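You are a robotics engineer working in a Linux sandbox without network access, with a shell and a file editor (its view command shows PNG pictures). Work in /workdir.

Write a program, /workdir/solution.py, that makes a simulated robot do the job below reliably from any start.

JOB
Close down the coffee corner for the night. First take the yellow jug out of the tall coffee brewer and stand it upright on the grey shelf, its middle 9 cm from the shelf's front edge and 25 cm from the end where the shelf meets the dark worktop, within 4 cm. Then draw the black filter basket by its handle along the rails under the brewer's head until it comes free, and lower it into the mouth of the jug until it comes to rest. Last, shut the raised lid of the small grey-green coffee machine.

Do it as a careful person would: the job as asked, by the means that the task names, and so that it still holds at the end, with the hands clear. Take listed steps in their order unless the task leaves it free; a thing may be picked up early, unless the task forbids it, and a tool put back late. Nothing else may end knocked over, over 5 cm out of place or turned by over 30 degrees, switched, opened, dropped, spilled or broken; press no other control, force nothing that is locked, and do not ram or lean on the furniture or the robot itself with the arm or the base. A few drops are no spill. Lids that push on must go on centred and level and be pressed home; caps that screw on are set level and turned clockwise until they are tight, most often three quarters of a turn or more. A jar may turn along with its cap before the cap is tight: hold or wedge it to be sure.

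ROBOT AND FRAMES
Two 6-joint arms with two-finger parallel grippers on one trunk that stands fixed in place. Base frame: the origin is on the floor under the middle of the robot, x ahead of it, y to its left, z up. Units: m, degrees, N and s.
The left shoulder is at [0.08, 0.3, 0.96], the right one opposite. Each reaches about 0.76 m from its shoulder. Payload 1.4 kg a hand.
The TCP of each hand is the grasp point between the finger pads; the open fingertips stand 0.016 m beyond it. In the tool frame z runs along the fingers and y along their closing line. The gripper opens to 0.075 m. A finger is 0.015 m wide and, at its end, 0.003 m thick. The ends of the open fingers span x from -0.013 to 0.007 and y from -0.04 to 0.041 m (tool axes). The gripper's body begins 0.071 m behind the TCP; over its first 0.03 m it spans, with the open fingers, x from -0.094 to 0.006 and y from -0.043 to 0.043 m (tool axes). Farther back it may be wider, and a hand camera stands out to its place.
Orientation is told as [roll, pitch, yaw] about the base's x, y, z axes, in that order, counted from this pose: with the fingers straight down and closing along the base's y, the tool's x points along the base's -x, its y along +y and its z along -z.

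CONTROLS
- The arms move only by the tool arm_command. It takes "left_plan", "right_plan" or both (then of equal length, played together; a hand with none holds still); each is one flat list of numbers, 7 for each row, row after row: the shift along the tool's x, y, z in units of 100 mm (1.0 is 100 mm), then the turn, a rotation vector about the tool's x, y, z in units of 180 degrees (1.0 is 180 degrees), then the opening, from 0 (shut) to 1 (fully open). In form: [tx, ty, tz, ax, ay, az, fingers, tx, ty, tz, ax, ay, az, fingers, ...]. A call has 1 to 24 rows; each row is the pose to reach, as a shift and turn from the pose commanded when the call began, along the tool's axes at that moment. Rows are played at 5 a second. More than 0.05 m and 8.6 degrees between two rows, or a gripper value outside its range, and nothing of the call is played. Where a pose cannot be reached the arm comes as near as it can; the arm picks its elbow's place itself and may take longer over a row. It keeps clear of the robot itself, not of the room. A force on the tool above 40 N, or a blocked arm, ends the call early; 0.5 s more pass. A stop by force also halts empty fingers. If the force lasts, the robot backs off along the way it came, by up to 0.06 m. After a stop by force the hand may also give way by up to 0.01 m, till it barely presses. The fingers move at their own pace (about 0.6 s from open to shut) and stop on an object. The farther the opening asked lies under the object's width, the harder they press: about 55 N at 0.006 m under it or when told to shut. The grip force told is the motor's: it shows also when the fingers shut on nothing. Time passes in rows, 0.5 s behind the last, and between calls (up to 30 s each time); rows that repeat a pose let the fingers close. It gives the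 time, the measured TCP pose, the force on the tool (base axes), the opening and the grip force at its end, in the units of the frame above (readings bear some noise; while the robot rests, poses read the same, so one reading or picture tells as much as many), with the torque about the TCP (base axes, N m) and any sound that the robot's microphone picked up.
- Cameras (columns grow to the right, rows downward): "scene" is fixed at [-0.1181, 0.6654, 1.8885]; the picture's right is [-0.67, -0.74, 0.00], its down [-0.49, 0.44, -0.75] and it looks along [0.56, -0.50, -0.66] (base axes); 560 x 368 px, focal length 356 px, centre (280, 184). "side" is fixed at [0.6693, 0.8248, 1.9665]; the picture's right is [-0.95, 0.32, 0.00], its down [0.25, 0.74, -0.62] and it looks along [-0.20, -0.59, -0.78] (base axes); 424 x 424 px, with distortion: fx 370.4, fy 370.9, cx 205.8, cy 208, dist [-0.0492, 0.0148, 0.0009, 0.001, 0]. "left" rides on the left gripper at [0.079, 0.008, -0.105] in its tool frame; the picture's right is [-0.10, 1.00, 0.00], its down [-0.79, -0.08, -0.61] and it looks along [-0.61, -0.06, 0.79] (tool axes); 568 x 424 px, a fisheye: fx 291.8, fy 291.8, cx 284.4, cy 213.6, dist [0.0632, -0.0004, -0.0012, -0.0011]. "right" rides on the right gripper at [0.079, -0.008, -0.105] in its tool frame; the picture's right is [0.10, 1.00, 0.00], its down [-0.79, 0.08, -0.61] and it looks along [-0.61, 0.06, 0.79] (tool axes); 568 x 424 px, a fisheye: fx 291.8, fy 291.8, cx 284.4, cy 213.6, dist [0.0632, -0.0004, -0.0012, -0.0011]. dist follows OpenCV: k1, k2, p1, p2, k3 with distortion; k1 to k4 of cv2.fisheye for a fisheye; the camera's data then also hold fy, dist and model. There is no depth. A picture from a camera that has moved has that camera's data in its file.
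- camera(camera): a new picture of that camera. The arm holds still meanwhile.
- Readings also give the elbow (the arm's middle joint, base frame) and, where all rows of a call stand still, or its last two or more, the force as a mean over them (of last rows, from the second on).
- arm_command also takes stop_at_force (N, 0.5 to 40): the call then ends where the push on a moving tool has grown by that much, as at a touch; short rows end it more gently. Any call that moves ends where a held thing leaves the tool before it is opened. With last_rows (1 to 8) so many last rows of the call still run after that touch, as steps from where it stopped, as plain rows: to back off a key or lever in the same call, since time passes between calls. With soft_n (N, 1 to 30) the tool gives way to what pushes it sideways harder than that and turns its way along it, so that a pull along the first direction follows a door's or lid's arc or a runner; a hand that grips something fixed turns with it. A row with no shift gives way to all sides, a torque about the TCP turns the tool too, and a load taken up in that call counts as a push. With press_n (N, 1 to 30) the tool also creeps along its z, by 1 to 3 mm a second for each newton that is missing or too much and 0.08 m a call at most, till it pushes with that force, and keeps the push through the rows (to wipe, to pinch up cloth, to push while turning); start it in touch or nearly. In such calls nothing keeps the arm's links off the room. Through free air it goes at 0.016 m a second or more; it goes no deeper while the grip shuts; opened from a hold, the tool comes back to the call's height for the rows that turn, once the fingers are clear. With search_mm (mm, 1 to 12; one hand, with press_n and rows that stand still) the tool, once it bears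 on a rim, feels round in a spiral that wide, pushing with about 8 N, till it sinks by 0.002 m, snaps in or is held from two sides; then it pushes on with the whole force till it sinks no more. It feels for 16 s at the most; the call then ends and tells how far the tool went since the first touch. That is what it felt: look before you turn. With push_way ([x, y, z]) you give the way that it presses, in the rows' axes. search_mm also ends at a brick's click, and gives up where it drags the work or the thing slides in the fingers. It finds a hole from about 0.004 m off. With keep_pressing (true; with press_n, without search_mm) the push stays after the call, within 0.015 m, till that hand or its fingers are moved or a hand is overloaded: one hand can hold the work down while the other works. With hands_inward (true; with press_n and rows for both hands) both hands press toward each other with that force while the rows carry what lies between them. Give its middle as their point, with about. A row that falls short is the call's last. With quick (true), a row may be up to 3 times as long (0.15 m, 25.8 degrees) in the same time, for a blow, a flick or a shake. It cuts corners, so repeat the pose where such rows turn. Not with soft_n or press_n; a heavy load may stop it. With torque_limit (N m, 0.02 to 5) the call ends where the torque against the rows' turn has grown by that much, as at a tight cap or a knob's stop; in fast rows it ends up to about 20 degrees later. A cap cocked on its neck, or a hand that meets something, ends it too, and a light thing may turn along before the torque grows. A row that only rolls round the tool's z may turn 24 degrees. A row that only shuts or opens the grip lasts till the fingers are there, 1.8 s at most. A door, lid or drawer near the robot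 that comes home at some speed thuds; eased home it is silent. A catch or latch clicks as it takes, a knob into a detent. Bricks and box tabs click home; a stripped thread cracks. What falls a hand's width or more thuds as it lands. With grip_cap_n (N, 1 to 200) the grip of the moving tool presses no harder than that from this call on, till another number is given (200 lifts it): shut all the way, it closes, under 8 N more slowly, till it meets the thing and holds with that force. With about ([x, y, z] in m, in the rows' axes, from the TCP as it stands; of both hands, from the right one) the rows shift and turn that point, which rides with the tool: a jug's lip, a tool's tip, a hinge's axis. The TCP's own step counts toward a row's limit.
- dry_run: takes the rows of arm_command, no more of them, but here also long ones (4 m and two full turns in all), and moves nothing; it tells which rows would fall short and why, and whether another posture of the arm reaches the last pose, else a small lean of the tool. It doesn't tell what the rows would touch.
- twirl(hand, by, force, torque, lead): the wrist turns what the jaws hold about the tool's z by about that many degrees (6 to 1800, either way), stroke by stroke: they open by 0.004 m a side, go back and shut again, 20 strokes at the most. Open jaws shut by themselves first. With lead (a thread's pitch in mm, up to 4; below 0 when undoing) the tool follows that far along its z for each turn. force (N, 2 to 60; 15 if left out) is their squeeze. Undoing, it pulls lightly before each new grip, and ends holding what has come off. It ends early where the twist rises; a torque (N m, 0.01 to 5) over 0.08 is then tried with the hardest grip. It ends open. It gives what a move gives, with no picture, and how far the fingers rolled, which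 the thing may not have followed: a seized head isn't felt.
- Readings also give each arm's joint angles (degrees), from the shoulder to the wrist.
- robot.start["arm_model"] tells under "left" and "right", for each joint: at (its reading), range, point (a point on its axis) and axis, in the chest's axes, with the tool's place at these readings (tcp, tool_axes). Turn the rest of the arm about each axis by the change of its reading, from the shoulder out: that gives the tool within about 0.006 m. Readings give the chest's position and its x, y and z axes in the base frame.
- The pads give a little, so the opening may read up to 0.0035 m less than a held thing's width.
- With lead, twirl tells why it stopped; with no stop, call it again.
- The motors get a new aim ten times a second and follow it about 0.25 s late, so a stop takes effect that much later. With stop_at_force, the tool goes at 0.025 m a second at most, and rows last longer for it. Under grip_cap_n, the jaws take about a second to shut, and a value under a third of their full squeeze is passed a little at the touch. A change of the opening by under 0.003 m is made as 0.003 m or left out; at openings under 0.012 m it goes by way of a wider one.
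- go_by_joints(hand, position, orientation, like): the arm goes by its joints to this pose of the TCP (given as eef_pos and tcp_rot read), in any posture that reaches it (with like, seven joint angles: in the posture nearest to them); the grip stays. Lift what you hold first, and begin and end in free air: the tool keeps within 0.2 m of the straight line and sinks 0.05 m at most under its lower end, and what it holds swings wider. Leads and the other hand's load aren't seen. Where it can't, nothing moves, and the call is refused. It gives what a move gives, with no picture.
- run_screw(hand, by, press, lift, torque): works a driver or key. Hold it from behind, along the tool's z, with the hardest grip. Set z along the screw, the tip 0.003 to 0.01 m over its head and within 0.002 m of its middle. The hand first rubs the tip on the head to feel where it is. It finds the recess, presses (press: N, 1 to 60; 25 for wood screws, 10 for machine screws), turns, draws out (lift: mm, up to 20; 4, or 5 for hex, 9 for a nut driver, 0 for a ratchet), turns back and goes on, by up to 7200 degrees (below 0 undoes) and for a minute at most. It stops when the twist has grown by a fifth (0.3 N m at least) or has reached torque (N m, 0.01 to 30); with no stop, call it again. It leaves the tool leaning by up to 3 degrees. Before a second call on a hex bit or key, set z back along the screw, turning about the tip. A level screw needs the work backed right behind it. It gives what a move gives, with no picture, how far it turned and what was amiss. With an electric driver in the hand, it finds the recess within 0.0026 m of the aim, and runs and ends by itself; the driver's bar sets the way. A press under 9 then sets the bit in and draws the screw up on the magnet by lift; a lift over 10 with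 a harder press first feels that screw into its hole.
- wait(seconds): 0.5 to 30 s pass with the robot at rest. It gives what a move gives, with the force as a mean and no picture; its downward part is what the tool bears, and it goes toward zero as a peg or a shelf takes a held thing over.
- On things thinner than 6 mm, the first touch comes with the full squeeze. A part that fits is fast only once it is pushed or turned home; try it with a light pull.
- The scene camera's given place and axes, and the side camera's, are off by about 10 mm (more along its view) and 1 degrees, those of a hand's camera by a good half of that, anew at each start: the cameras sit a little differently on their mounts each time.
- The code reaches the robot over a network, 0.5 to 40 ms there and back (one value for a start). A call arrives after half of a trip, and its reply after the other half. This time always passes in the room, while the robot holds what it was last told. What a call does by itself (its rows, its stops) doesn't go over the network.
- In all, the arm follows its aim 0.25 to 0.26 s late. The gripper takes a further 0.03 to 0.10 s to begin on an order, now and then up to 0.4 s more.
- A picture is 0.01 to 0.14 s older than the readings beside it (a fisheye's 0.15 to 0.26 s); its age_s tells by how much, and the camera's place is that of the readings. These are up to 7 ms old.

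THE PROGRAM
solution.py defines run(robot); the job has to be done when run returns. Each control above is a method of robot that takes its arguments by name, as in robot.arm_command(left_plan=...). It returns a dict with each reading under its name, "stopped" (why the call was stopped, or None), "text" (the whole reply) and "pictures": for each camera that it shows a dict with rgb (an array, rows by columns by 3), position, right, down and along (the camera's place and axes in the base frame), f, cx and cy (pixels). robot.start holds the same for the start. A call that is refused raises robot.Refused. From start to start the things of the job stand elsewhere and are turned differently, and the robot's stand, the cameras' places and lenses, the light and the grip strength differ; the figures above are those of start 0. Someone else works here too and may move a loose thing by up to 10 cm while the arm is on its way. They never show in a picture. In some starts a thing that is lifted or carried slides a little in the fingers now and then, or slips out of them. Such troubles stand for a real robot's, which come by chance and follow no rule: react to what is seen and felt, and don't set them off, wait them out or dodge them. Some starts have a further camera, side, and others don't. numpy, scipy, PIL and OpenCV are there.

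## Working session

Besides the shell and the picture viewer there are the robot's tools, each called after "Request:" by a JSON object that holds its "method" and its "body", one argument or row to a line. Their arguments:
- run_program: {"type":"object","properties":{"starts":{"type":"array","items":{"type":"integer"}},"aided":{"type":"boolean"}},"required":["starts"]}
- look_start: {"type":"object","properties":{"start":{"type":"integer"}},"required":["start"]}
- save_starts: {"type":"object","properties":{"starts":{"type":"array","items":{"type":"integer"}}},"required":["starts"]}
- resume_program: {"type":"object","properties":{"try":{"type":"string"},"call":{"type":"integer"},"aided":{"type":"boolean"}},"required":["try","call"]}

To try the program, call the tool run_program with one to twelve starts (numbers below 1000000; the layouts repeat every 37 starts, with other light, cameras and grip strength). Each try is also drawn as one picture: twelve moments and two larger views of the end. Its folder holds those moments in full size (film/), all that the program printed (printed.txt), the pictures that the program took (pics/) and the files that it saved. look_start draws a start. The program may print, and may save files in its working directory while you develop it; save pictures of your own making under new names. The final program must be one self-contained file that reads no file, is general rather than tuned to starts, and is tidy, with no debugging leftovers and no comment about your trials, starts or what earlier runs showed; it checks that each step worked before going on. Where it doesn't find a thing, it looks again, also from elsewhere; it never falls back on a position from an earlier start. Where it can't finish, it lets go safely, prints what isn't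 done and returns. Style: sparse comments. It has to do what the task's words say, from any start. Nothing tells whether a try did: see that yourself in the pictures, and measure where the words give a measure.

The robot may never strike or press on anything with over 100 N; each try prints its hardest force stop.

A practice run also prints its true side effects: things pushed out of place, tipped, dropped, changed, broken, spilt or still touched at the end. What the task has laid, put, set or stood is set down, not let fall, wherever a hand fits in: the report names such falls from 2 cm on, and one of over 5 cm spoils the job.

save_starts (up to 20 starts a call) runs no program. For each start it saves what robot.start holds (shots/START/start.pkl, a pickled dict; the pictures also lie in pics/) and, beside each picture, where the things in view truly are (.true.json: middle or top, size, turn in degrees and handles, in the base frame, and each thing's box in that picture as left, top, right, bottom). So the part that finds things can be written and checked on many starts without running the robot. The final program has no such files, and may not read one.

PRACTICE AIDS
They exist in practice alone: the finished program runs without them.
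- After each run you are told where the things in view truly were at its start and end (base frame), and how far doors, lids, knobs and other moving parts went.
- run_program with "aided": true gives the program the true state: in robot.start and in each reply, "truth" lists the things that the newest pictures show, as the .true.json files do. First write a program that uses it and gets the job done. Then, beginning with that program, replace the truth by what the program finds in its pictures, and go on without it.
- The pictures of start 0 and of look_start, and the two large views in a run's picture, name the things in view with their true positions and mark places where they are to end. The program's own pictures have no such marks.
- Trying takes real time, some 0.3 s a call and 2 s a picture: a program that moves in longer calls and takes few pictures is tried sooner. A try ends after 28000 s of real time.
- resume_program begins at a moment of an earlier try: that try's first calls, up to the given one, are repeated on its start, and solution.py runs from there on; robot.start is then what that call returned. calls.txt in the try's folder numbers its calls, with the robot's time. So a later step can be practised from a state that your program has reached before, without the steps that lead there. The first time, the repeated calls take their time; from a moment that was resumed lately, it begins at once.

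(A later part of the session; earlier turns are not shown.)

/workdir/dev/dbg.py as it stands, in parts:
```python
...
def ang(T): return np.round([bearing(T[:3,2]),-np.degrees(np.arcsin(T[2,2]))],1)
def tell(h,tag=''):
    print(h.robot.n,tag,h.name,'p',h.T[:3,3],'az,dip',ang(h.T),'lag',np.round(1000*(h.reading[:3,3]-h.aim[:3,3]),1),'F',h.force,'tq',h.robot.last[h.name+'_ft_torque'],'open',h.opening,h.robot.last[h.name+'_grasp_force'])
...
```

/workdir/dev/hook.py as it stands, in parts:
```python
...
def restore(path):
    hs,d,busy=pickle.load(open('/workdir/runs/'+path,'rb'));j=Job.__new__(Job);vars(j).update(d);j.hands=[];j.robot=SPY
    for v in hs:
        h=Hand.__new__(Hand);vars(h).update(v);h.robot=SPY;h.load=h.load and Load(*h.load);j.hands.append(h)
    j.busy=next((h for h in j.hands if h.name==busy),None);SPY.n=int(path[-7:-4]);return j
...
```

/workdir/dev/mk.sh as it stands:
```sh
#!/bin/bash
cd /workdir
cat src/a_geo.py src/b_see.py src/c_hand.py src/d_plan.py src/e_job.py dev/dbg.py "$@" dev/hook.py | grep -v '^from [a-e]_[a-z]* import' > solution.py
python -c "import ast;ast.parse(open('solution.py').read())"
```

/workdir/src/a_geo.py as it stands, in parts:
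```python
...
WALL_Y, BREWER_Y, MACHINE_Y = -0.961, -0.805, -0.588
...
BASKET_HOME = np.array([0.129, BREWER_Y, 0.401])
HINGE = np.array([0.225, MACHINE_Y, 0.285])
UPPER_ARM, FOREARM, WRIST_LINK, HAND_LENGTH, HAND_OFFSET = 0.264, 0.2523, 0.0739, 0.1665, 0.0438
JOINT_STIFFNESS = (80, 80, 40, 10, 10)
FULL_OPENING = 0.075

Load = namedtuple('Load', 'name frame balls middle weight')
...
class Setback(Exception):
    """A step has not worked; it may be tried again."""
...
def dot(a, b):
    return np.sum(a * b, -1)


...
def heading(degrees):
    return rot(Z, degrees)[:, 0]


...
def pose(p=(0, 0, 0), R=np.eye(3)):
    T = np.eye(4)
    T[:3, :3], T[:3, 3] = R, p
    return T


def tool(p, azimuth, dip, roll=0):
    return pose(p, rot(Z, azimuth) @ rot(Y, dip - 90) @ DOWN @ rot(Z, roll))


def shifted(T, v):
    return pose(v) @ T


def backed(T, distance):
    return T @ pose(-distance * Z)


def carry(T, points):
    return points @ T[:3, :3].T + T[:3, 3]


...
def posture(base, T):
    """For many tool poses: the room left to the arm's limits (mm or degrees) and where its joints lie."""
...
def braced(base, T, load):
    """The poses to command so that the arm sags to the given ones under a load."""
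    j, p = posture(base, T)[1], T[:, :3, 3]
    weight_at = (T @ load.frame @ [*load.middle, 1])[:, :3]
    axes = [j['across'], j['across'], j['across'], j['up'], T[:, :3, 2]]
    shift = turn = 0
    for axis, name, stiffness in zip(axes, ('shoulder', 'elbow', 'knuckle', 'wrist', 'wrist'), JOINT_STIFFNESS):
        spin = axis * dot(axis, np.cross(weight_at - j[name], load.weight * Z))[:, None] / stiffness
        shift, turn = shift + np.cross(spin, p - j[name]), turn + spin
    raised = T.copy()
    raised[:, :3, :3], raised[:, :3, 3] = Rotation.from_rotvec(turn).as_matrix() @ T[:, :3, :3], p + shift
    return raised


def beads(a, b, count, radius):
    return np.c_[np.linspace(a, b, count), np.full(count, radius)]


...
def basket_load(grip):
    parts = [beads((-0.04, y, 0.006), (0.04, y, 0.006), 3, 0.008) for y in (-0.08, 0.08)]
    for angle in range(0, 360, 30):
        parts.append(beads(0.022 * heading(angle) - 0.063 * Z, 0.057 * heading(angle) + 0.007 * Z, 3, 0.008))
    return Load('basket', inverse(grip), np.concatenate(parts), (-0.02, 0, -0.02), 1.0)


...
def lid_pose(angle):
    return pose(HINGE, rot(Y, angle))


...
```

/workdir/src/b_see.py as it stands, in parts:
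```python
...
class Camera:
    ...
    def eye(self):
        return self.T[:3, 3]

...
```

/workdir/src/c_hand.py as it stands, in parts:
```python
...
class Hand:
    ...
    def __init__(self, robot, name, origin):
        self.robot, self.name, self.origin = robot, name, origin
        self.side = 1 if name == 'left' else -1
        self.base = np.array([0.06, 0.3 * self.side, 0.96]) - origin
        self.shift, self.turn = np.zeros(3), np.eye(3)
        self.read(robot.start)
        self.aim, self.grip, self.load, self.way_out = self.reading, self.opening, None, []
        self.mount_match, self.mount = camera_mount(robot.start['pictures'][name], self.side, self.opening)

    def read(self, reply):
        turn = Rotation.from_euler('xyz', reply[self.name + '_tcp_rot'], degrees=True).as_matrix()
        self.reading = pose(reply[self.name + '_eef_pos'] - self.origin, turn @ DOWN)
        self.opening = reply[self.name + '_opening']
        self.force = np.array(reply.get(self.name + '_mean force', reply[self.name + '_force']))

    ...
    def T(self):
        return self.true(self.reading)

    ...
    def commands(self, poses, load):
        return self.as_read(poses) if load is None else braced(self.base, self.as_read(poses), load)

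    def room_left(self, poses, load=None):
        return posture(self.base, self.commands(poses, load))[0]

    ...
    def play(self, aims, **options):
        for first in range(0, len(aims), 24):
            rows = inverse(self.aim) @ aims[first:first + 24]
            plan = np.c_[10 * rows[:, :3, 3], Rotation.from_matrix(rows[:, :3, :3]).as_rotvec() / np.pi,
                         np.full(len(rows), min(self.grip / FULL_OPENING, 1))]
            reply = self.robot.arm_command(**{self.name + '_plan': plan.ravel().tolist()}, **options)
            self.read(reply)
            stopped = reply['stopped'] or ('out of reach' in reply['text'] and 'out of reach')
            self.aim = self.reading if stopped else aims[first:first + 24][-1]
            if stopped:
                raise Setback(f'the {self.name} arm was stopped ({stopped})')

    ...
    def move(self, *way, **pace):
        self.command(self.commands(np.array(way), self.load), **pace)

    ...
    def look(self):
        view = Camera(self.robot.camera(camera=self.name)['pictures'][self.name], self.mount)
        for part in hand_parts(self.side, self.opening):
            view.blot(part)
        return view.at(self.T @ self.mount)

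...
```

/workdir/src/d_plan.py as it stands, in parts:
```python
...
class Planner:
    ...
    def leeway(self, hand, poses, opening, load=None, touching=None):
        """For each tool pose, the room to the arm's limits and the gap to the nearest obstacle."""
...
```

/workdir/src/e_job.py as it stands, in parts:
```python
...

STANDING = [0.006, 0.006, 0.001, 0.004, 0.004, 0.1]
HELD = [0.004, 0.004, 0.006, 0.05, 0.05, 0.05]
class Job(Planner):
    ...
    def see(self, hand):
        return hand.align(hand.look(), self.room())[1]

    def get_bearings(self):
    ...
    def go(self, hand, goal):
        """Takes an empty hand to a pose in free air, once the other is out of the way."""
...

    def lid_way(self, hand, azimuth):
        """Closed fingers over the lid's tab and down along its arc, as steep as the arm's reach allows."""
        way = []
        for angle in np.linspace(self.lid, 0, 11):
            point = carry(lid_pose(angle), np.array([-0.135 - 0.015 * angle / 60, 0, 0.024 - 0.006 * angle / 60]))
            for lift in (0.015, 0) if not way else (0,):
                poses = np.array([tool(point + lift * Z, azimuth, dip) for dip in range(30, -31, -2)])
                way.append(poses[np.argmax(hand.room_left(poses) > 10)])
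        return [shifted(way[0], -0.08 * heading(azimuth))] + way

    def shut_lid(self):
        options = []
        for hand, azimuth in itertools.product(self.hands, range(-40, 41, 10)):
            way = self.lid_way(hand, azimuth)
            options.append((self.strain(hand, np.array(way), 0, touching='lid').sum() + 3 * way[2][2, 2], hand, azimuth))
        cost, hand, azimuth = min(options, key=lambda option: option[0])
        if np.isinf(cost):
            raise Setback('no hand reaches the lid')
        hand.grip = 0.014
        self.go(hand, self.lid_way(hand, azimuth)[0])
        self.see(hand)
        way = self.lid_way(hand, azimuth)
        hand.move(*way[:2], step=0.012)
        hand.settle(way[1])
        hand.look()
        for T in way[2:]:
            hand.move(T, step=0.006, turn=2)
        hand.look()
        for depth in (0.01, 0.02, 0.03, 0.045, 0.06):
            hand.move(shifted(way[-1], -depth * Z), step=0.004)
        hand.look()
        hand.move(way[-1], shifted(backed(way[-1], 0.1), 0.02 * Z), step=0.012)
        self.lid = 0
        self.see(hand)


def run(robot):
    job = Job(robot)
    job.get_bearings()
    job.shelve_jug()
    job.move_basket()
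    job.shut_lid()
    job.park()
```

Request:
{"method": "resume_program", "body": {
  "try": "010_start9",
  "call": 62,
  "aided": true
}}

```text
start 9: the program ran to its end; ended at 138 s after 10 calls; force stops 0; side effects: pad machine lid is still touched; picture: runs/012_start9/film.png
truly, at the start (base frame, m): yellow coffee jug middle [0.562, -0.248, 1.023], turned 91.0 degrees; coffee shelf top [0.55, 0.2, 0.9], turned -90.0 degrees; mesh filter basket middle [0.524, -0.235, 1.273], turned -90.0 degrees; coffee pad machine lid middle [0.637, -0.018, 1.251], turned to 60.0 degrees (shut 0.0, open 95.0); filter coffee brewer cord middle [0.525, -0.353, 0.922]; filter coffee brewer plug middle [0.51, -0.375, 1.0], turned -180.0 degrees; steel airpot middle [0.684, 0.166, 1.052], turned -152.0 degrees; kitchen roll middle [0.765, 0.3, 1.027], turned -90.0 degrees; coffee pad machine brew button middle [0.516, -0.018, 1.1], slid to -0.0 (shut 0.0, open 0.004); coffee pad machine middle [0.647, -0.018, 1.035], turned -90.0 degrees
truly, at the end (base frame, m): yellow coffee jug middle [0.522, 0.341, 0.995], turned 90.0 degrees; coffee shelf top [0.55, 0.2, 0.9], turned -90.0 degrees; mesh filter basket middle [0.49, 0.278, 1.069], turned -42.0 degrees; coffee pad machine lid middle [0.594, -0.018, 1.193], turned to -0.0 degrees (shut 0.0, open 95.0); coffee pad machine brew button middle [0.516, -0.018, 1.1], slid to -0.0 (shut 0.0, open 0.004); coffee pad machine middle [0.647, -0.018, 1.035], turned -90.0 degrees; steel airpot lid middle [0.715, 0.163, 1.23], turned to -0.0 degrees (shut 0.0, open 105.0); steel airpot pump button middle [0.715, 0.163, 1.288], slid to -0.0 (shut 0.0, open 0.032); pad machine water tank middle [0.742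, -0.018, 1.038], turned -90.0 degrees; steel airpot middle [0.684, 0.166, 1.052], turned -152.0 degrees; filter coffee brewer tank lid middle [0.594, -0.235, 1.453], turned to -0.0 degrees (shut 0.0, open 100.0); filter coffee brewer brew button middle [0.464, -0.297, 1.392], slid to -0.0 (shut 0.0, open 0.004); coffee pad machine plug middle [0.831, -0.092, 1.02], turned -90.0 degrees; filter coffee brewer plug middle [0.51, -0.375, 1.0], turned -180.0 degrees; kitchen roll middle [0.765, 0.3, 1.027], turned -90.0 degrees
truly, parts that move: coffee pad machine lid turns from 0 (shut) to 95 (open) degrees: 60 at the start, -0 to 60 on the way, -0 at the end; coffee pad machine brew button slides from 0 (shut) to 4 (open) mm: -0 at the start, -0 to -0 on the way, -0 at the end; steel airpot lid turns from 0 (shut) to 105 (open) degrees: -0 at the start, -0 to -0 on the way, -0 at the end; steel airpot pump button slides from 0 (shut) to 32 (open) mm: -0 at the start, -0 to -0 on the way, -0 at the end; filter coffee brewer tank lid turns from 0 (shut) to 100 (open) degrees: -0 at the start, -0 to -0 on the way, -0 at the end; filter coffee brewer brew button slides from 0 (shut) to 4 (open) mm: -0 at the start, -0 to -0 on the way, -0 at the end
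63 err [-3.4  0.6  3.4] 0.9 right p [ 0.083 -0.601  0.442] az,dip [ 10.6 -20.2] lag [-3.4  0.6  3.4] F [-4.67 -2.71 -4.46] tq [0.08, -0.08, 0.03] open 0.0134 0.1
64 align right 0.61 shift [-5.3 -8.4 -6.7] turn [-2.6  0.1  1.1]
65 err [-3.9 -1.5  5. ] 0.7 right p [ 0.162 -0.589  0.444] az,dip [  9.8 -18.6] lag [-3.9 -1.5  5. ] F [-7.37 -4.45 -6.51] tq [-0.01, -0.06, -0.03] open 0.0134 0.2
66 err [4.6 1.1 3. ] 1.2 right p [ 0.099 -0.587  0.317] az,dip [9.9 8.9] lag [4.6 1.1 3. ] F [3.65 2.12 2.42] tq [-0.12, 0.05, 0.02] open 0.0134 0.1
67 trim right p [ 0.1   -0.584  0.315] az,dip [10.1  8.6] lag [ 0.5 -2.3 41.6] F [-3.65 -3.4  -0.12] tq [0.02, -0.08, 0.01] open 0.0134 0.1
68 15 right p [ 0.103 -0.581  0.313] az,dip [10.9 -0.1] lag [ 2.7  0.9 39.2] F [ 3.52  2.96 10.52] tq [-0.21, 0.3, -0.02] open 0.0134 0.1
 [38.4, 14.5, 0.0, 79.1, -4.3, 118.6, 7.4]
1.9
  STOP 70 stopped in row 16 (right hand): the arm was blocked (hand on something outside); the commanded pose is now the measured one | 
  SOUND 70 ['heard: click']
70 22 right p [ 0.101 -0.584  0.318] az,dip [ 10.6 -11.1] lag [ 0.7 -1.9 44.6] F [-1.83 -0.77 14.47] tq [0.08, -0.18, 0.01] open 0.0134 0.1
 [38.5, 12.1, 0.0, 92.0, -27.4, 118.8, 6.7]
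-0.0
time_s: 136.7
left_eef_pos: [0.3098, 0.4161, 1.1498]
left_tcp_rot: [1.1, -39.9, 27.0]
left_force: [0.1, -0.1, 0.2]
left_mean force: [-0.84, 0.03, -1.22]
left_ft_torque: [0.04, 0.03, -0.02]
left_opening: 0.0382
left_grasp_force: 0.1
left_joint angles: [-23.3, -15.2, 0.0, 83.1, 72.3, 93.5, 2.9]
left_elbow: [0.015, 0.2811, 1.2151]
right_eef_pos: [0.5409, -0.0145, 1.2247]
right_tcp_rot: [132.0, -72.5, -121.6]
right_force: [-0.9, -2.0, -0.3]
right_mean force: [-1.83, -0.77, 14.47]
right_ft_torque: [0.08, -0.18, 0.01]
right_opening: 0.0134
right_grasp_force: 0.1
right_joint angles: [38.5, 12.1, 0.0, 92.0, -27.4, 118.8, 6.7]
right_elbow: [0.1191, -0.2532, 1.218]
right joints allow a turn about the tool's z of: [110.0, -120.0]
chest position: [0.0004, 0.0, 0.9599]
chest axes: [[1.0, 0.0001, 0.0], [-0.0001, 1.0, 0.0], [0.0, 0.0, 1.0]]
heard: click
stops so far: 1
stopped in row 16 (right hand): the arm was blocked (hand on something outside); the commanded pose is now the measured one
72  right p [ 0.1   -0.584  0.318] az,dip [ 10.6 -11. ] lag [ 0.6 -2.2 44.7] F [-3.04 -1.96 -2.27] tq [0.05, -0.07, -0.03] open 0.0134 0.1
```

```bash
cd /workdir; cat runs/012_start9/printed.txt | cut -c1-600
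```

```text
63 err [-3.4  0.6  3.4] 0.9 right p [ 0.083 -0.601  0.442] az,dip [ 10.6 -20.2] lag [-3.4  0.6  3.4] F [-4.67 -2.71 -4.46] tq [0.08, -0.08, 0.03] open 0.0134 0.1
64 align right 0.61 shift [-5.3 -8.4 -6.7] turn [-2.6  0.1  1.1]
65 err [-3.9 -1.5  5. ] 0.7 right p [ 0.162 -0.589  0.444] az,dip [  9.8 -18.6] lag [-3.9 -1.5  5. ] F [-7.37 -4.45 -6.51] tq [-0.01, -0.06, -0.03] open 0.0134 0.2
66 err [4.6 1.1 3. ] 1.2 right p [ 0.099 -0.587  0.317] az,dip [9.9 8.9] lag [4.6 1.1 3. ] F [3.65 2.12 2.42] tq [-0.12, 0.05, 0.02] open 0.0134 0.1
67 trim right p [ 0.1   -0.584  0.315] az,dip [10.1  8.6] lag [ 0.5 -2.3 41.6] F [-3.65 -3.4  -0.12] tq [0.02, -0.08, 0.01] open 0.0134 0.1
68 15 right p [ 0.103 -0.581  0.313] az,dip [10.9 -0.1] lag [ 2.7  0.9 39.2] F [ 3.52  2.96 10.52] tq [-0.21, 0.3, -0.02] open 0.0134 0.1
 [38.4, 14.5, 0.0, 79.1, -4.3, 118.6, 7.4]
1.9
  STOP 70 stopped in row 16 (right hand): the arm was blocked (hand on something outside); the commanded pose is now the measured one | 
  SOUND 70 ['heard: click']
70 22 right p [ 0.101 -0.584  0.318] az,dip [ 10.6 -11.1] lag [ 0.7 -1.9 44.6] F [-1.83 -0.77 14.47] tq [0.08, -0.18, 0.01] open 0.0134 0.1
 [38.5, 12.1, 0.0, 92.0, -27.4, 118.8, 6.7]
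-0.0
time_s: 136.7
left_eef_pos: [0.3098, 0.4161, 1.1498]
left_tcp_rot: [1.1, -39.9, 27.0]
left_force: [0.1, -0.1, 0.2]
left_mean force: [-0.84, 0.03, -1.22]
left_ft_torque: [0.04, 0.03, -0.02]
left_opening: 0.0382
left_grasp_force: 0.1
left_joint angles: [-23.3, -15.2, 0.0, 83.1, 72.3, 93.5, 2.9]
left_elbow: [0.015, 0.2811, 1.2151]
right_eef_pos: [0.5409, -0.0145, 1.2247]
right_tcp_rot: [132.0, -72.5, -121.6]
right_force: [-0.9, -2.0, -0.3]
right_mean force: [-1.83, -0.77, 14.47]
right_ft_torque: [0.08, -0.18, 0.01]
right_opening: 0.0134
right_grasp_force: 0.1
right_joint angles: [38.5, 12.1, 0.0, 92.0, -27.4, 118.8, 6.7]
right_elbow: [0.1191, -0.2532, 1.218]
right joints allow a turn about the tool's z of: [110.0, -120.0]
chest position: [0.0004, 0.0, 0.9599]
chest axes: [[1.0, 0.0001, 0.0], [-0.0001, 1.0, 0.0], [0.0, 0.0, 1.0]]
heard: click
stops so far: 1
stopped in row 16 (right hand): the arm was blocked (hand on something outside); the commanded pose is now the measured one
72  right p [ 0.1   -0.584  0.318] az,dip [ 10.6 -11. ] lag [ 0.6 -2.2 44.7] F [-3.04 -1.96 -2.27] tq [0.05, -0.07, -0.03] open 0.0134 0.1
```

```bash
cd /workdir; python - <<'E'
s=open('src/a_geo.py').read()
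a=s.index("    j, p = posture(base, T)[1]");b=s.index("def beads")
s=s[:a]+'''    j, raised = posture(base, T)[1], T.copy()
    weight_at = (T @ load.frame @ [*load.middle, 1])[:, :3]
    joints = [(T[:, :3, 2], 'wrist', 10), (j['up'], 'wrist', 10), (j['across'], 'knuckle', 40), (j['across'], 'elbow', 80), (j['across'], 'shoulder', 80)]
    for axis, name, stiffness in joints:
        torque = dot(axis, np.cross(weight_at - j[name], load.weight * Z))
        spin = Rotation.from_rotvec(axis * torque[:, None] / stiffness)
        raised[:, :3, :3], raised[:, :3, 3] = spin.as_matrix() @ raised[:, :3, :3], j[name] + spin.apply(raised[:, :3, 3] - j[name])
    return raised


'''+s[b:]
s=s.replace("JOINT_STIFFNESS = (80, 80, 40, 10, 10)\n","")
open('src/a_geo.py','w').write(s)
E
cat > dev/p2.py <<'E'
def test(robot):
    j=restore('010_start9/state062.pkl');hand=j.hands[1];az=10
    hand.grip=.014
    j.go(hand,j.lid_way(hand,az)[0]);j.see(hand)
    way=j.lid_way(hand,az)
    way=way[:7]+[tool((.108,MACHINE_Y,.345),az,4),tool((.094,MACHINE_Y,.312),az,3)]
    hand.move(*way[:2],step=.012);hand.move(*way[2:],step=.008,turn=3)
    for F in (13,16,19,22,26,30,34):
        fs=F*np.r_[np.linspace(.1,1,10),1,1,1,np.linspace(.9,.1,9),.1,.1]
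        aims=np.array([hand.commands(way[-1][None],Load('push',np.eye(4),None,(0,0,-.02),-f))[0] for f in fs])
        print('F',F,'low',aims[10][:3,3],ang(aims[10]),posture(hand.base,aims)[0].min())
        try: hand.play(aims)
        except Setback as e: print(e)
        tell(hand)
        hand.look();print(robot.truth['coffee pad machine lid']['now'],robot.truth['coffee pad machine']['centre'])
    hand.move(way[-1],shifted(backed(way[-1],.1),.02*Z),step=.012);j.lid=0;j.see(hand)
E
dev/mk.sh dev/p2.py
```

```text
(no output)
```

Request:
{"method": "resume_program", "body": {
  "try": "010_start9",
  "call": 62,
  "aided": true
}}

```text
start 9: the program ran to its end; ended at 165 s after 20 calls; force stops 0; side effects: none; picture: runs/013_start9/film.png
truly, at the start (base frame, m): yellow coffee jug middle [0.562, -0.248, 1.023], turned 91.0 degrees; coffee shelf top [0.55, 0.2, 0.9], turned -90.0 degrees; mesh filter basket middle [0.524, -0.235, 1.273], turned -90.0 degrees; coffee pad machine lid middle [0.637, -0.018, 1.251], turned to 60.0 degrees (shut 0.0, open 95.0); filter coffee brewer cord middle [0.525, -0.353, 0.922]; filter coffee brewer plug middle [0.51, -0.375, 1.0], turned -180.0 degrees; steel airpot middle [0.684, 0.166, 1.052], turned -152.0 degrees; kitchen roll middle [0.765, 0.3, 1.027], turned -90.0 degrees; coffee pad machine brew button middle [0.516, -0.018, 1.1], slid to -0.0 (shut 0.0, open 0.004); coffee pad machine middle [0.647, -0.018, 1.035], turned -90.0 degrees
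truly, at the end (base frame, m): yellow coffee jug middle [0.522, 0.341, 0.995], turned 90.0 degrees; coffee shelf top [0.55, 0.2, 0.9], turned -90.0 degrees; mesh filter basket middle [0.49, 0.278, 1.069], turned -42.0 degrees; coffee pad machine lid middle [0.594, -0.018, 1.193], turned to -0.0 degrees (shut 0.0, open 95.0); coffee pad machine brew button middle [0.516, -0.018, 1.1], slid to -0.0 (shut 0.0, open 0.004); coffee pad machine middle [0.648, -0.018, 1.035], turned -90.0 degrees; filter coffee brewer brew button middle [0.464, -0.297, 1.392], slid to -0.0 (shut 0.0, open 0.004); steel airpot lid middle [0.715, 0.163, 1.23], turned to -0.0 degrees (shut 0.0, open 105.0); filter coffee brewer tank lid middle [0.594, -0.235, 1.453], turned to -0.0 degrees (shut 0.0, open 100.0); steel airpot pump button middle [0.715, 0.163, 1.288], slid to -0.0 (shut 0.0, open 0.032); pad machine water tank middle [0.742, -0.018, 1.038], turned -90.0 degrees; steel airpot middle [0.684, 0.166, 1.052], turned -152.0 degrees; filter coffee brewer plug middle [0.51, -0.375, 1.0], turned -180.0 degrees; coffee pad machine plug middle [0.831, -0.092, 1.02], turned -90.0 degrees
truly, parts that move: coffee pad machine lid turns from 0 (shut) to 95 (open) degrees: 60 at the start, -0 to 60 on the way, -0 at the end; coffee pad machine brew button slides from 0 (shut) to 4 (open) mm: -0 at the start, -0 to -0 on the way, -0 at the end; steel airpot lid turns from 0 (shut) to 105 (open) degrees: -0 at the start, -0 to -0 on the way, -0 at the end; steel airpot pump button slides from 0 (shut) to 32 (open) mm: -0 at the start, -0 to -0 on the way, -0 at the end; filter coffee brewer tank lid turns from 0 (shut) to 100 (open) degrees: -0 at the start, -0 to -0 on the way, -0 at the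 end; filter coffee brewer brew button slides from 0 (shut) to 4 (open) mm: -0 at the start, -0 to -0 on the way, -0 at the end
1
64 align right 0.6 shift [-5.3 -8.4 -6.6] turn [-2.6  0.1  1.1]
65 err [-3.8 -1.   5.2] 0.5 right p [ 0.162 -0.589  0.444] az,dip [ 10.  -18.5] lag [-3.8 -1.   5.2] F [-7.4  -4.37 -6.5 ] tq [-0.01, -0.06, -0.03] open 0.0134 0.2
66 err [ 3.7 -0.3  3.6] 0.8 right p [ 0.098 -0.588  0.316] az,dip [9.6 2.4] lag [ 3.7 -0.3  3.6] F [5.6  3.37 4.56] tq [-0.06, 0.1, 0.09] open 0.0136 0.4
F 13 low [ 0.107 -0.573  0.228] [ 8.4 13.4] 58.01312657135955
67  right p [ 0.099 -0.587  0.315] az,dip [9.7 1.2] lag [ 3.9 -0.6 12.4] F [ 0.13 -0.69 -1.21] tq [0.03, -0.07, -0.02] open 0.0134 0.1
2.4 [0.647, -0.018, 1.035]
F 16 low [ 0.106 -0.573  0.207] [ 8.1 15.9] 58.01924267533931
69  right p [ 0.099 -0.587  0.315] az,dip [9.7 1.3] lag [ 3.6 -0.7 14.5] F [ 0.42 -0.52 -0.72] tq [-0.03, -0.06, -0.05] open 0.0134 0.0
2.4 [0.647, -0.018, 1.035]
F 19 low [ 0.106 -0.573  0.187] [ 7.7 18.4] 58.025358779319106
71  right p [ 0.1   -0.587  0.315] az,dip [9.3 1.2] lag [ 3.8 -0.6 16.5] F [ 0.31 -0.01 -1.14] tq [-0.03, -0.03, -0.09] open 0.0134 0.0
2.3 [0.647, -0.018, 1.035]
F 22 low [ 0.104 -0.574  0.166] [ 7.2 20.9] 58.031474883298884
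73  right p [ 0.1   -0.587  0.315] az,dip [9.5 1. ] lag [ 3.6 -0.5 18.7] F [2.05 1.16 1.06] tq [0.01, -0.07, 0.02] open 0.0136 0.0
2.3 [0.647, -0.018, 1.035]
F 26 low [ 0.101 -0.576  0.14 ] [ 6.4 24.2] 58.03962968860527
  SOUND 75 ['heard: click']
75  right p [ 0.1   -0.587  0.31 ] az,dip [9.3 1.8] lag [ 3.3 -0.8 16.1] F [ 0.08  0.18 -1.2 ] tq [0.05, -0.11, -0.08] open 0.0134 0.1
-0.0 [0.648, -0.018, 1.035]
F 30 low [ 0.097 -0.58   0.113] [ 5.5 27.5] 58.047784493911664
77  right p [ 0.1   -0.584  0.31 ] az,dip [10.   1.7] lag [ 3.   1.8 18.9] F [-0.1   0.62 -0.53] tq [-0.01, -0.13, -0.06] open 0.0134 0.0
-0.0 [0.648, -0.018, 1.035]
F 34 low [ 0.092 -0.583  0.088] [ 4.4 30.7] 58.055939299218025
  STOP 79 stopped in row 14 (right hand): the arm was blocked (hand on something outside); the commanded pose is now the measured one | 
the right arm was stopped (stopped in row 14 (right hand): the arm was blocked (hand on something outside); the commanded pose is now the measured one)
79  right p [ 0.104 -0.58   0.311] az,dip [ 8.9 -3.3] lag [0. 0. 0.] F [-4.4 -4.4 -1.6] tq [0.01, -0.01, 0.01] open 0.0134 0.1
-0.0 [0.648, -0.018, 1.035]
81 err [  7.1   5.  -11.5] 3.8 right p [ 0.003 -0.6    0.326] az,dip [10.2  6.4] lag [  7.1   5.  -11.5] F [3.89 2.81 3.27] tq [0.05, -0.05, 0.04] open 0.0134 0.0
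82 align right 0.57 shift [ -5.1 -11.6  -6.7] turn [-2.1  0.2  1.1]
```

```bash
cd /workdir; cat runs/013_start9/printed.txt | cut -c1-300
```

```text
63 err [-3.7  1.2  2.3] 0.7 right p [ 0.083 -0.601  0.441] az,dip [ 10.4 -20.3] lag [-3.7  1.2  2.3] F [-4.5  -2.7  -3.78] tq [0.04, -0.04, 0.03] open 0.0134 0.1
64 align right 0.6 shift [-5.3 -8.4 -6.6] turn [-2.6  0.1  1.1]
65 err [-3.8 -1.   5.2] 0.5 right p [ 0.162 -0.589  0.444] az,dip [ 10.  -18.5] lag [-3.8 -1.   5.2] F [-7.4  -4.37 -6.5 ] tq [-0.01, -0.06, -0.03] open 0.0134 0.2
66 err [ 3.7 -0.3  3.6] 0.8 right p [ 0.098 -0.588  0.316] az,dip [9.6 2.4] lag [ 3.7 -0.3  3.6] F [5.6  3.37 4.56] tq [-0.06, 0.1, 0.09] open 0.0136 0.4
F 13 low [ 0.107 -0.573  0.228] [ 8.4 13.4] 58.01312657135955
67  right p [ 0.099 -0.587  0.315] az,dip [9.7 1.2] lag [ 3.9 -0.6 12.4] F [ 0.13 -0.69 -1.21] tq [0.03, -0.07, -0.02] open 0.0134 0.1
2.4 [0.647, -0.018, 1.035]
F 16 low [ 0.106 -0.573  0.207] [ 8.1 15.9] 58.01924267533931
69  right p [ 0.099 -0.587  0.315] az,dip [9.7 1.3] lag [ 3.6 -0.7 14.5] F [ 0.42 -0.52 -0.72] tq [-0.03, -0.06, -0.05] open 0.0134 0.0
2.4 [0.647, -0.018, 1.035]
F 19 low [ 0.106 -0.573  0.187] [ 7.7 18.4] 58.025358779319106
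71  right p [ 0.1   -0.587  0.315] az,dip [9.3 1.2] lag [ 3.8 -0.6 16.5] F [ 0.31 -0.01 -1.14] tq [-0.03, -0.03, -0.09] open 0.0134 0.0
2.3 [0.647, -0.018, 1.035]
F 22 low [ 0.104 -0.574  0.166] [ 7.2 20.9] 58.031474883298884
73  right p [ 0.1   -0.587  0.315] az,dip [9.5 1. ] lag [ 3.6 -0.5 18.7] F [2.05 1.16 1.06] tq [0.01, -0.07, 0.02] open 0.0136 0.0
2.3 [0.647, -0.018, 1.035]
F 26 low [ 0.101 -0.576  0.14 ] [ 6.4 24.2] 58.03962968860527
  SOUND 75 ['heard: click']
75  right p [ 0.1   -0.587  0.31 ] az,dip [9.3 1.8] lag [ 3.3 -0.8 16.1] F [ 0.08  0.18 -1.2 ] tq [0.05, -0.11, -0.08] open 0.0134 0.1
-0.0 [0.648, -0.018, 1.035]
F 30 low [ 0.097 -0.58   0.113] [ 5.5 27.5] 58.047784493911664
77  right p [ 0.1   -0.584  0.31 ] az,dip [10.   1.7] lag [ 3.   1.8 18.9] F [-0.1   0.62 -0.53] tq [-0.01, -0.13, -0.06] open 0.0134 0.0
-0.0 [0.648, -0.018, 1.035]
F 34 low [ 0.092 -0.583  0.088] [ 4.4 30.7] 58.055939299218025
  STOP 79 stopped in row 14 (right hand): the arm was blocked (hand on something outside); the commanded pose is now the measured one | 
the right arm was stopped (stopped in row 14 (right hand): the arm was blocked (hand on something outside); the commanded pose is now the measured one)
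79  right p [ 0.104 -0.58   0.311] az,dip [ 8.9 -3.3] lag [0. 0. 0.] F [-4.4 -4.4 -1.6] tq [0.01, -0.01, 0.01] open 0.0134 0.1
-0.0 [0.648, -0.018, 1.035]
81 err [  7.1   5.  -11.5] 3.8 right p [ 0.003 -0.6    0.326] az,dip [10.2  6.4] lag [  7.1   5.  -11.5] F [3.89 2.81 3.27] tq [0.05, -0.05, 0.04] open 0.0134 0.0
82 align right 0.57 shift [ -5.1 -11.6  -6.7] turn [-2.1  0.2  1.1]
```

```bash
cd /workdir; python - <<'E'
s=open('src/e_job.py').read()
a=s.index('    def lid_way');b=s.index('def run(')
s=s[:a]+'''    def lid_way(self, hand, azimuth):
        """Closed fingers over the lid's tab and down along its arc. They point up a little, more where the reach is short."""
        way = []
        for angle, lift in [(self.lid, 0.014)] + [(angle, -0.003) for angle in np.linspace(self.lid, 0, 9)]:
            edge = carry(lid_pose(angle), TAB_EDGE) + lift * Z
            poses = np.array([tool(edge, azimuth, dip) @ pose((-0.007, 0, 0.02 - angle / 3000)) for dip in range(-6, -36, -1)])
            way.append(poses[np.argmax(hand.room_left(poses) > 7)])
        return np.array([shifted(way[0], -0.08 * heading(azimuth))] + way)

    def press(self, hand, T, force):
        """Winds the soft arm up against what lies under the fingers and eases off again, all in one call."""
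        shares = np.r_[np.linspace(0.1, 1, 10), 1, 1, np.linspace(0.9, 0, 10), 0]
        hand.play(np.concatenate([hand.commands(T[None], Load('push', np.eye(4), None, (0, 0, -0.02), -force * share)) for share in shares]))

    def shut_lid(self):
        options = []
        for hand, azimuth in itertools.product(self.hands, range(-40, 41, 5)):
            way = self.lid_way(hand, azimuth)
            if self.leeway(hand, way, 0.014, touching='lid')[1].min() > 0.022:
                options.append((way[2, 2, 2] + 0.002 * abs(azimuth), hand, azimuth))
        if not options:
            raise Setback('no hand reaches the lid')
        _, hand, azimuth = min(options, key=lambda option: option[0])
        hand.grip = 0.014
        self.go(hand, self.lid_way(hand, azimuth)[0])
        self.see(hand)
        way, hand.clicked = self.lid_way(hand, azimuth), False
        hand.move(*way[:2], step=0.012)
        hand.move(*way[2:], step=0.007, turn=2)
        for force in FORCES:
            if not hand.clicked:
                self.press(hand, way[-1], force)
        hand.move(shifted(way[-1], 0.02 * Z), shifted(way[-1], 0.03 * Z - 0.11 * heading(azimuth)), step=0.015)
        self.lid = 0
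        self.see(hand)


'''+s[b:]
s=s.replace("STANDING =","FORCES = (12, 18, 24, 30)\nSTANDING =")
open('src/e_job.py','w').write(s)
s=open('src/a_geo.py').read()
s=s.replace("HINGE = np.array([0.225, MACHINE_Y, 0.285])","HINGE, TAB_EDGE = np.array([0.225, MACHINE_Y, 0.285]), np.array([-0.162, 0, 0.017])")
s=s.replace("(-0.02, 0, -0.02), 1.0)","(-0.02, 0, -0.02), 2.2)")
open('src/a_geo.py','w').write(s)
s=open('src/c_hand.py').read()
s=s.replace("            self.read(reply)\n","            self.read(reply)\n            self.clicked |= 'click' in reply['text']\n")
s=s.replace("self.aim, self.grip, self.load, self.way_out = self.reading, self.opening, None, []","self.aim, self.grip, self.load, self.way_out, self.clicked = self.reading, self.opening, None, [], False")
open('src/c_hand.py','w').write(s)
E
cat > dev/p3.py <<'E'
def test(robot):
    global FORCES
    FORCES=(6,9,12,15,18,21,24,27,30)
    j=Job(robot);j.get_bearings()
    p=j.press
    def press(h,T,F): p(h,T,F);tell(h,f'F {F} {h.clicked}')
    j.press=press
    j.shut_lid()
E
dev/mk.sh dev/p3.py
```

```text
(no output)
```

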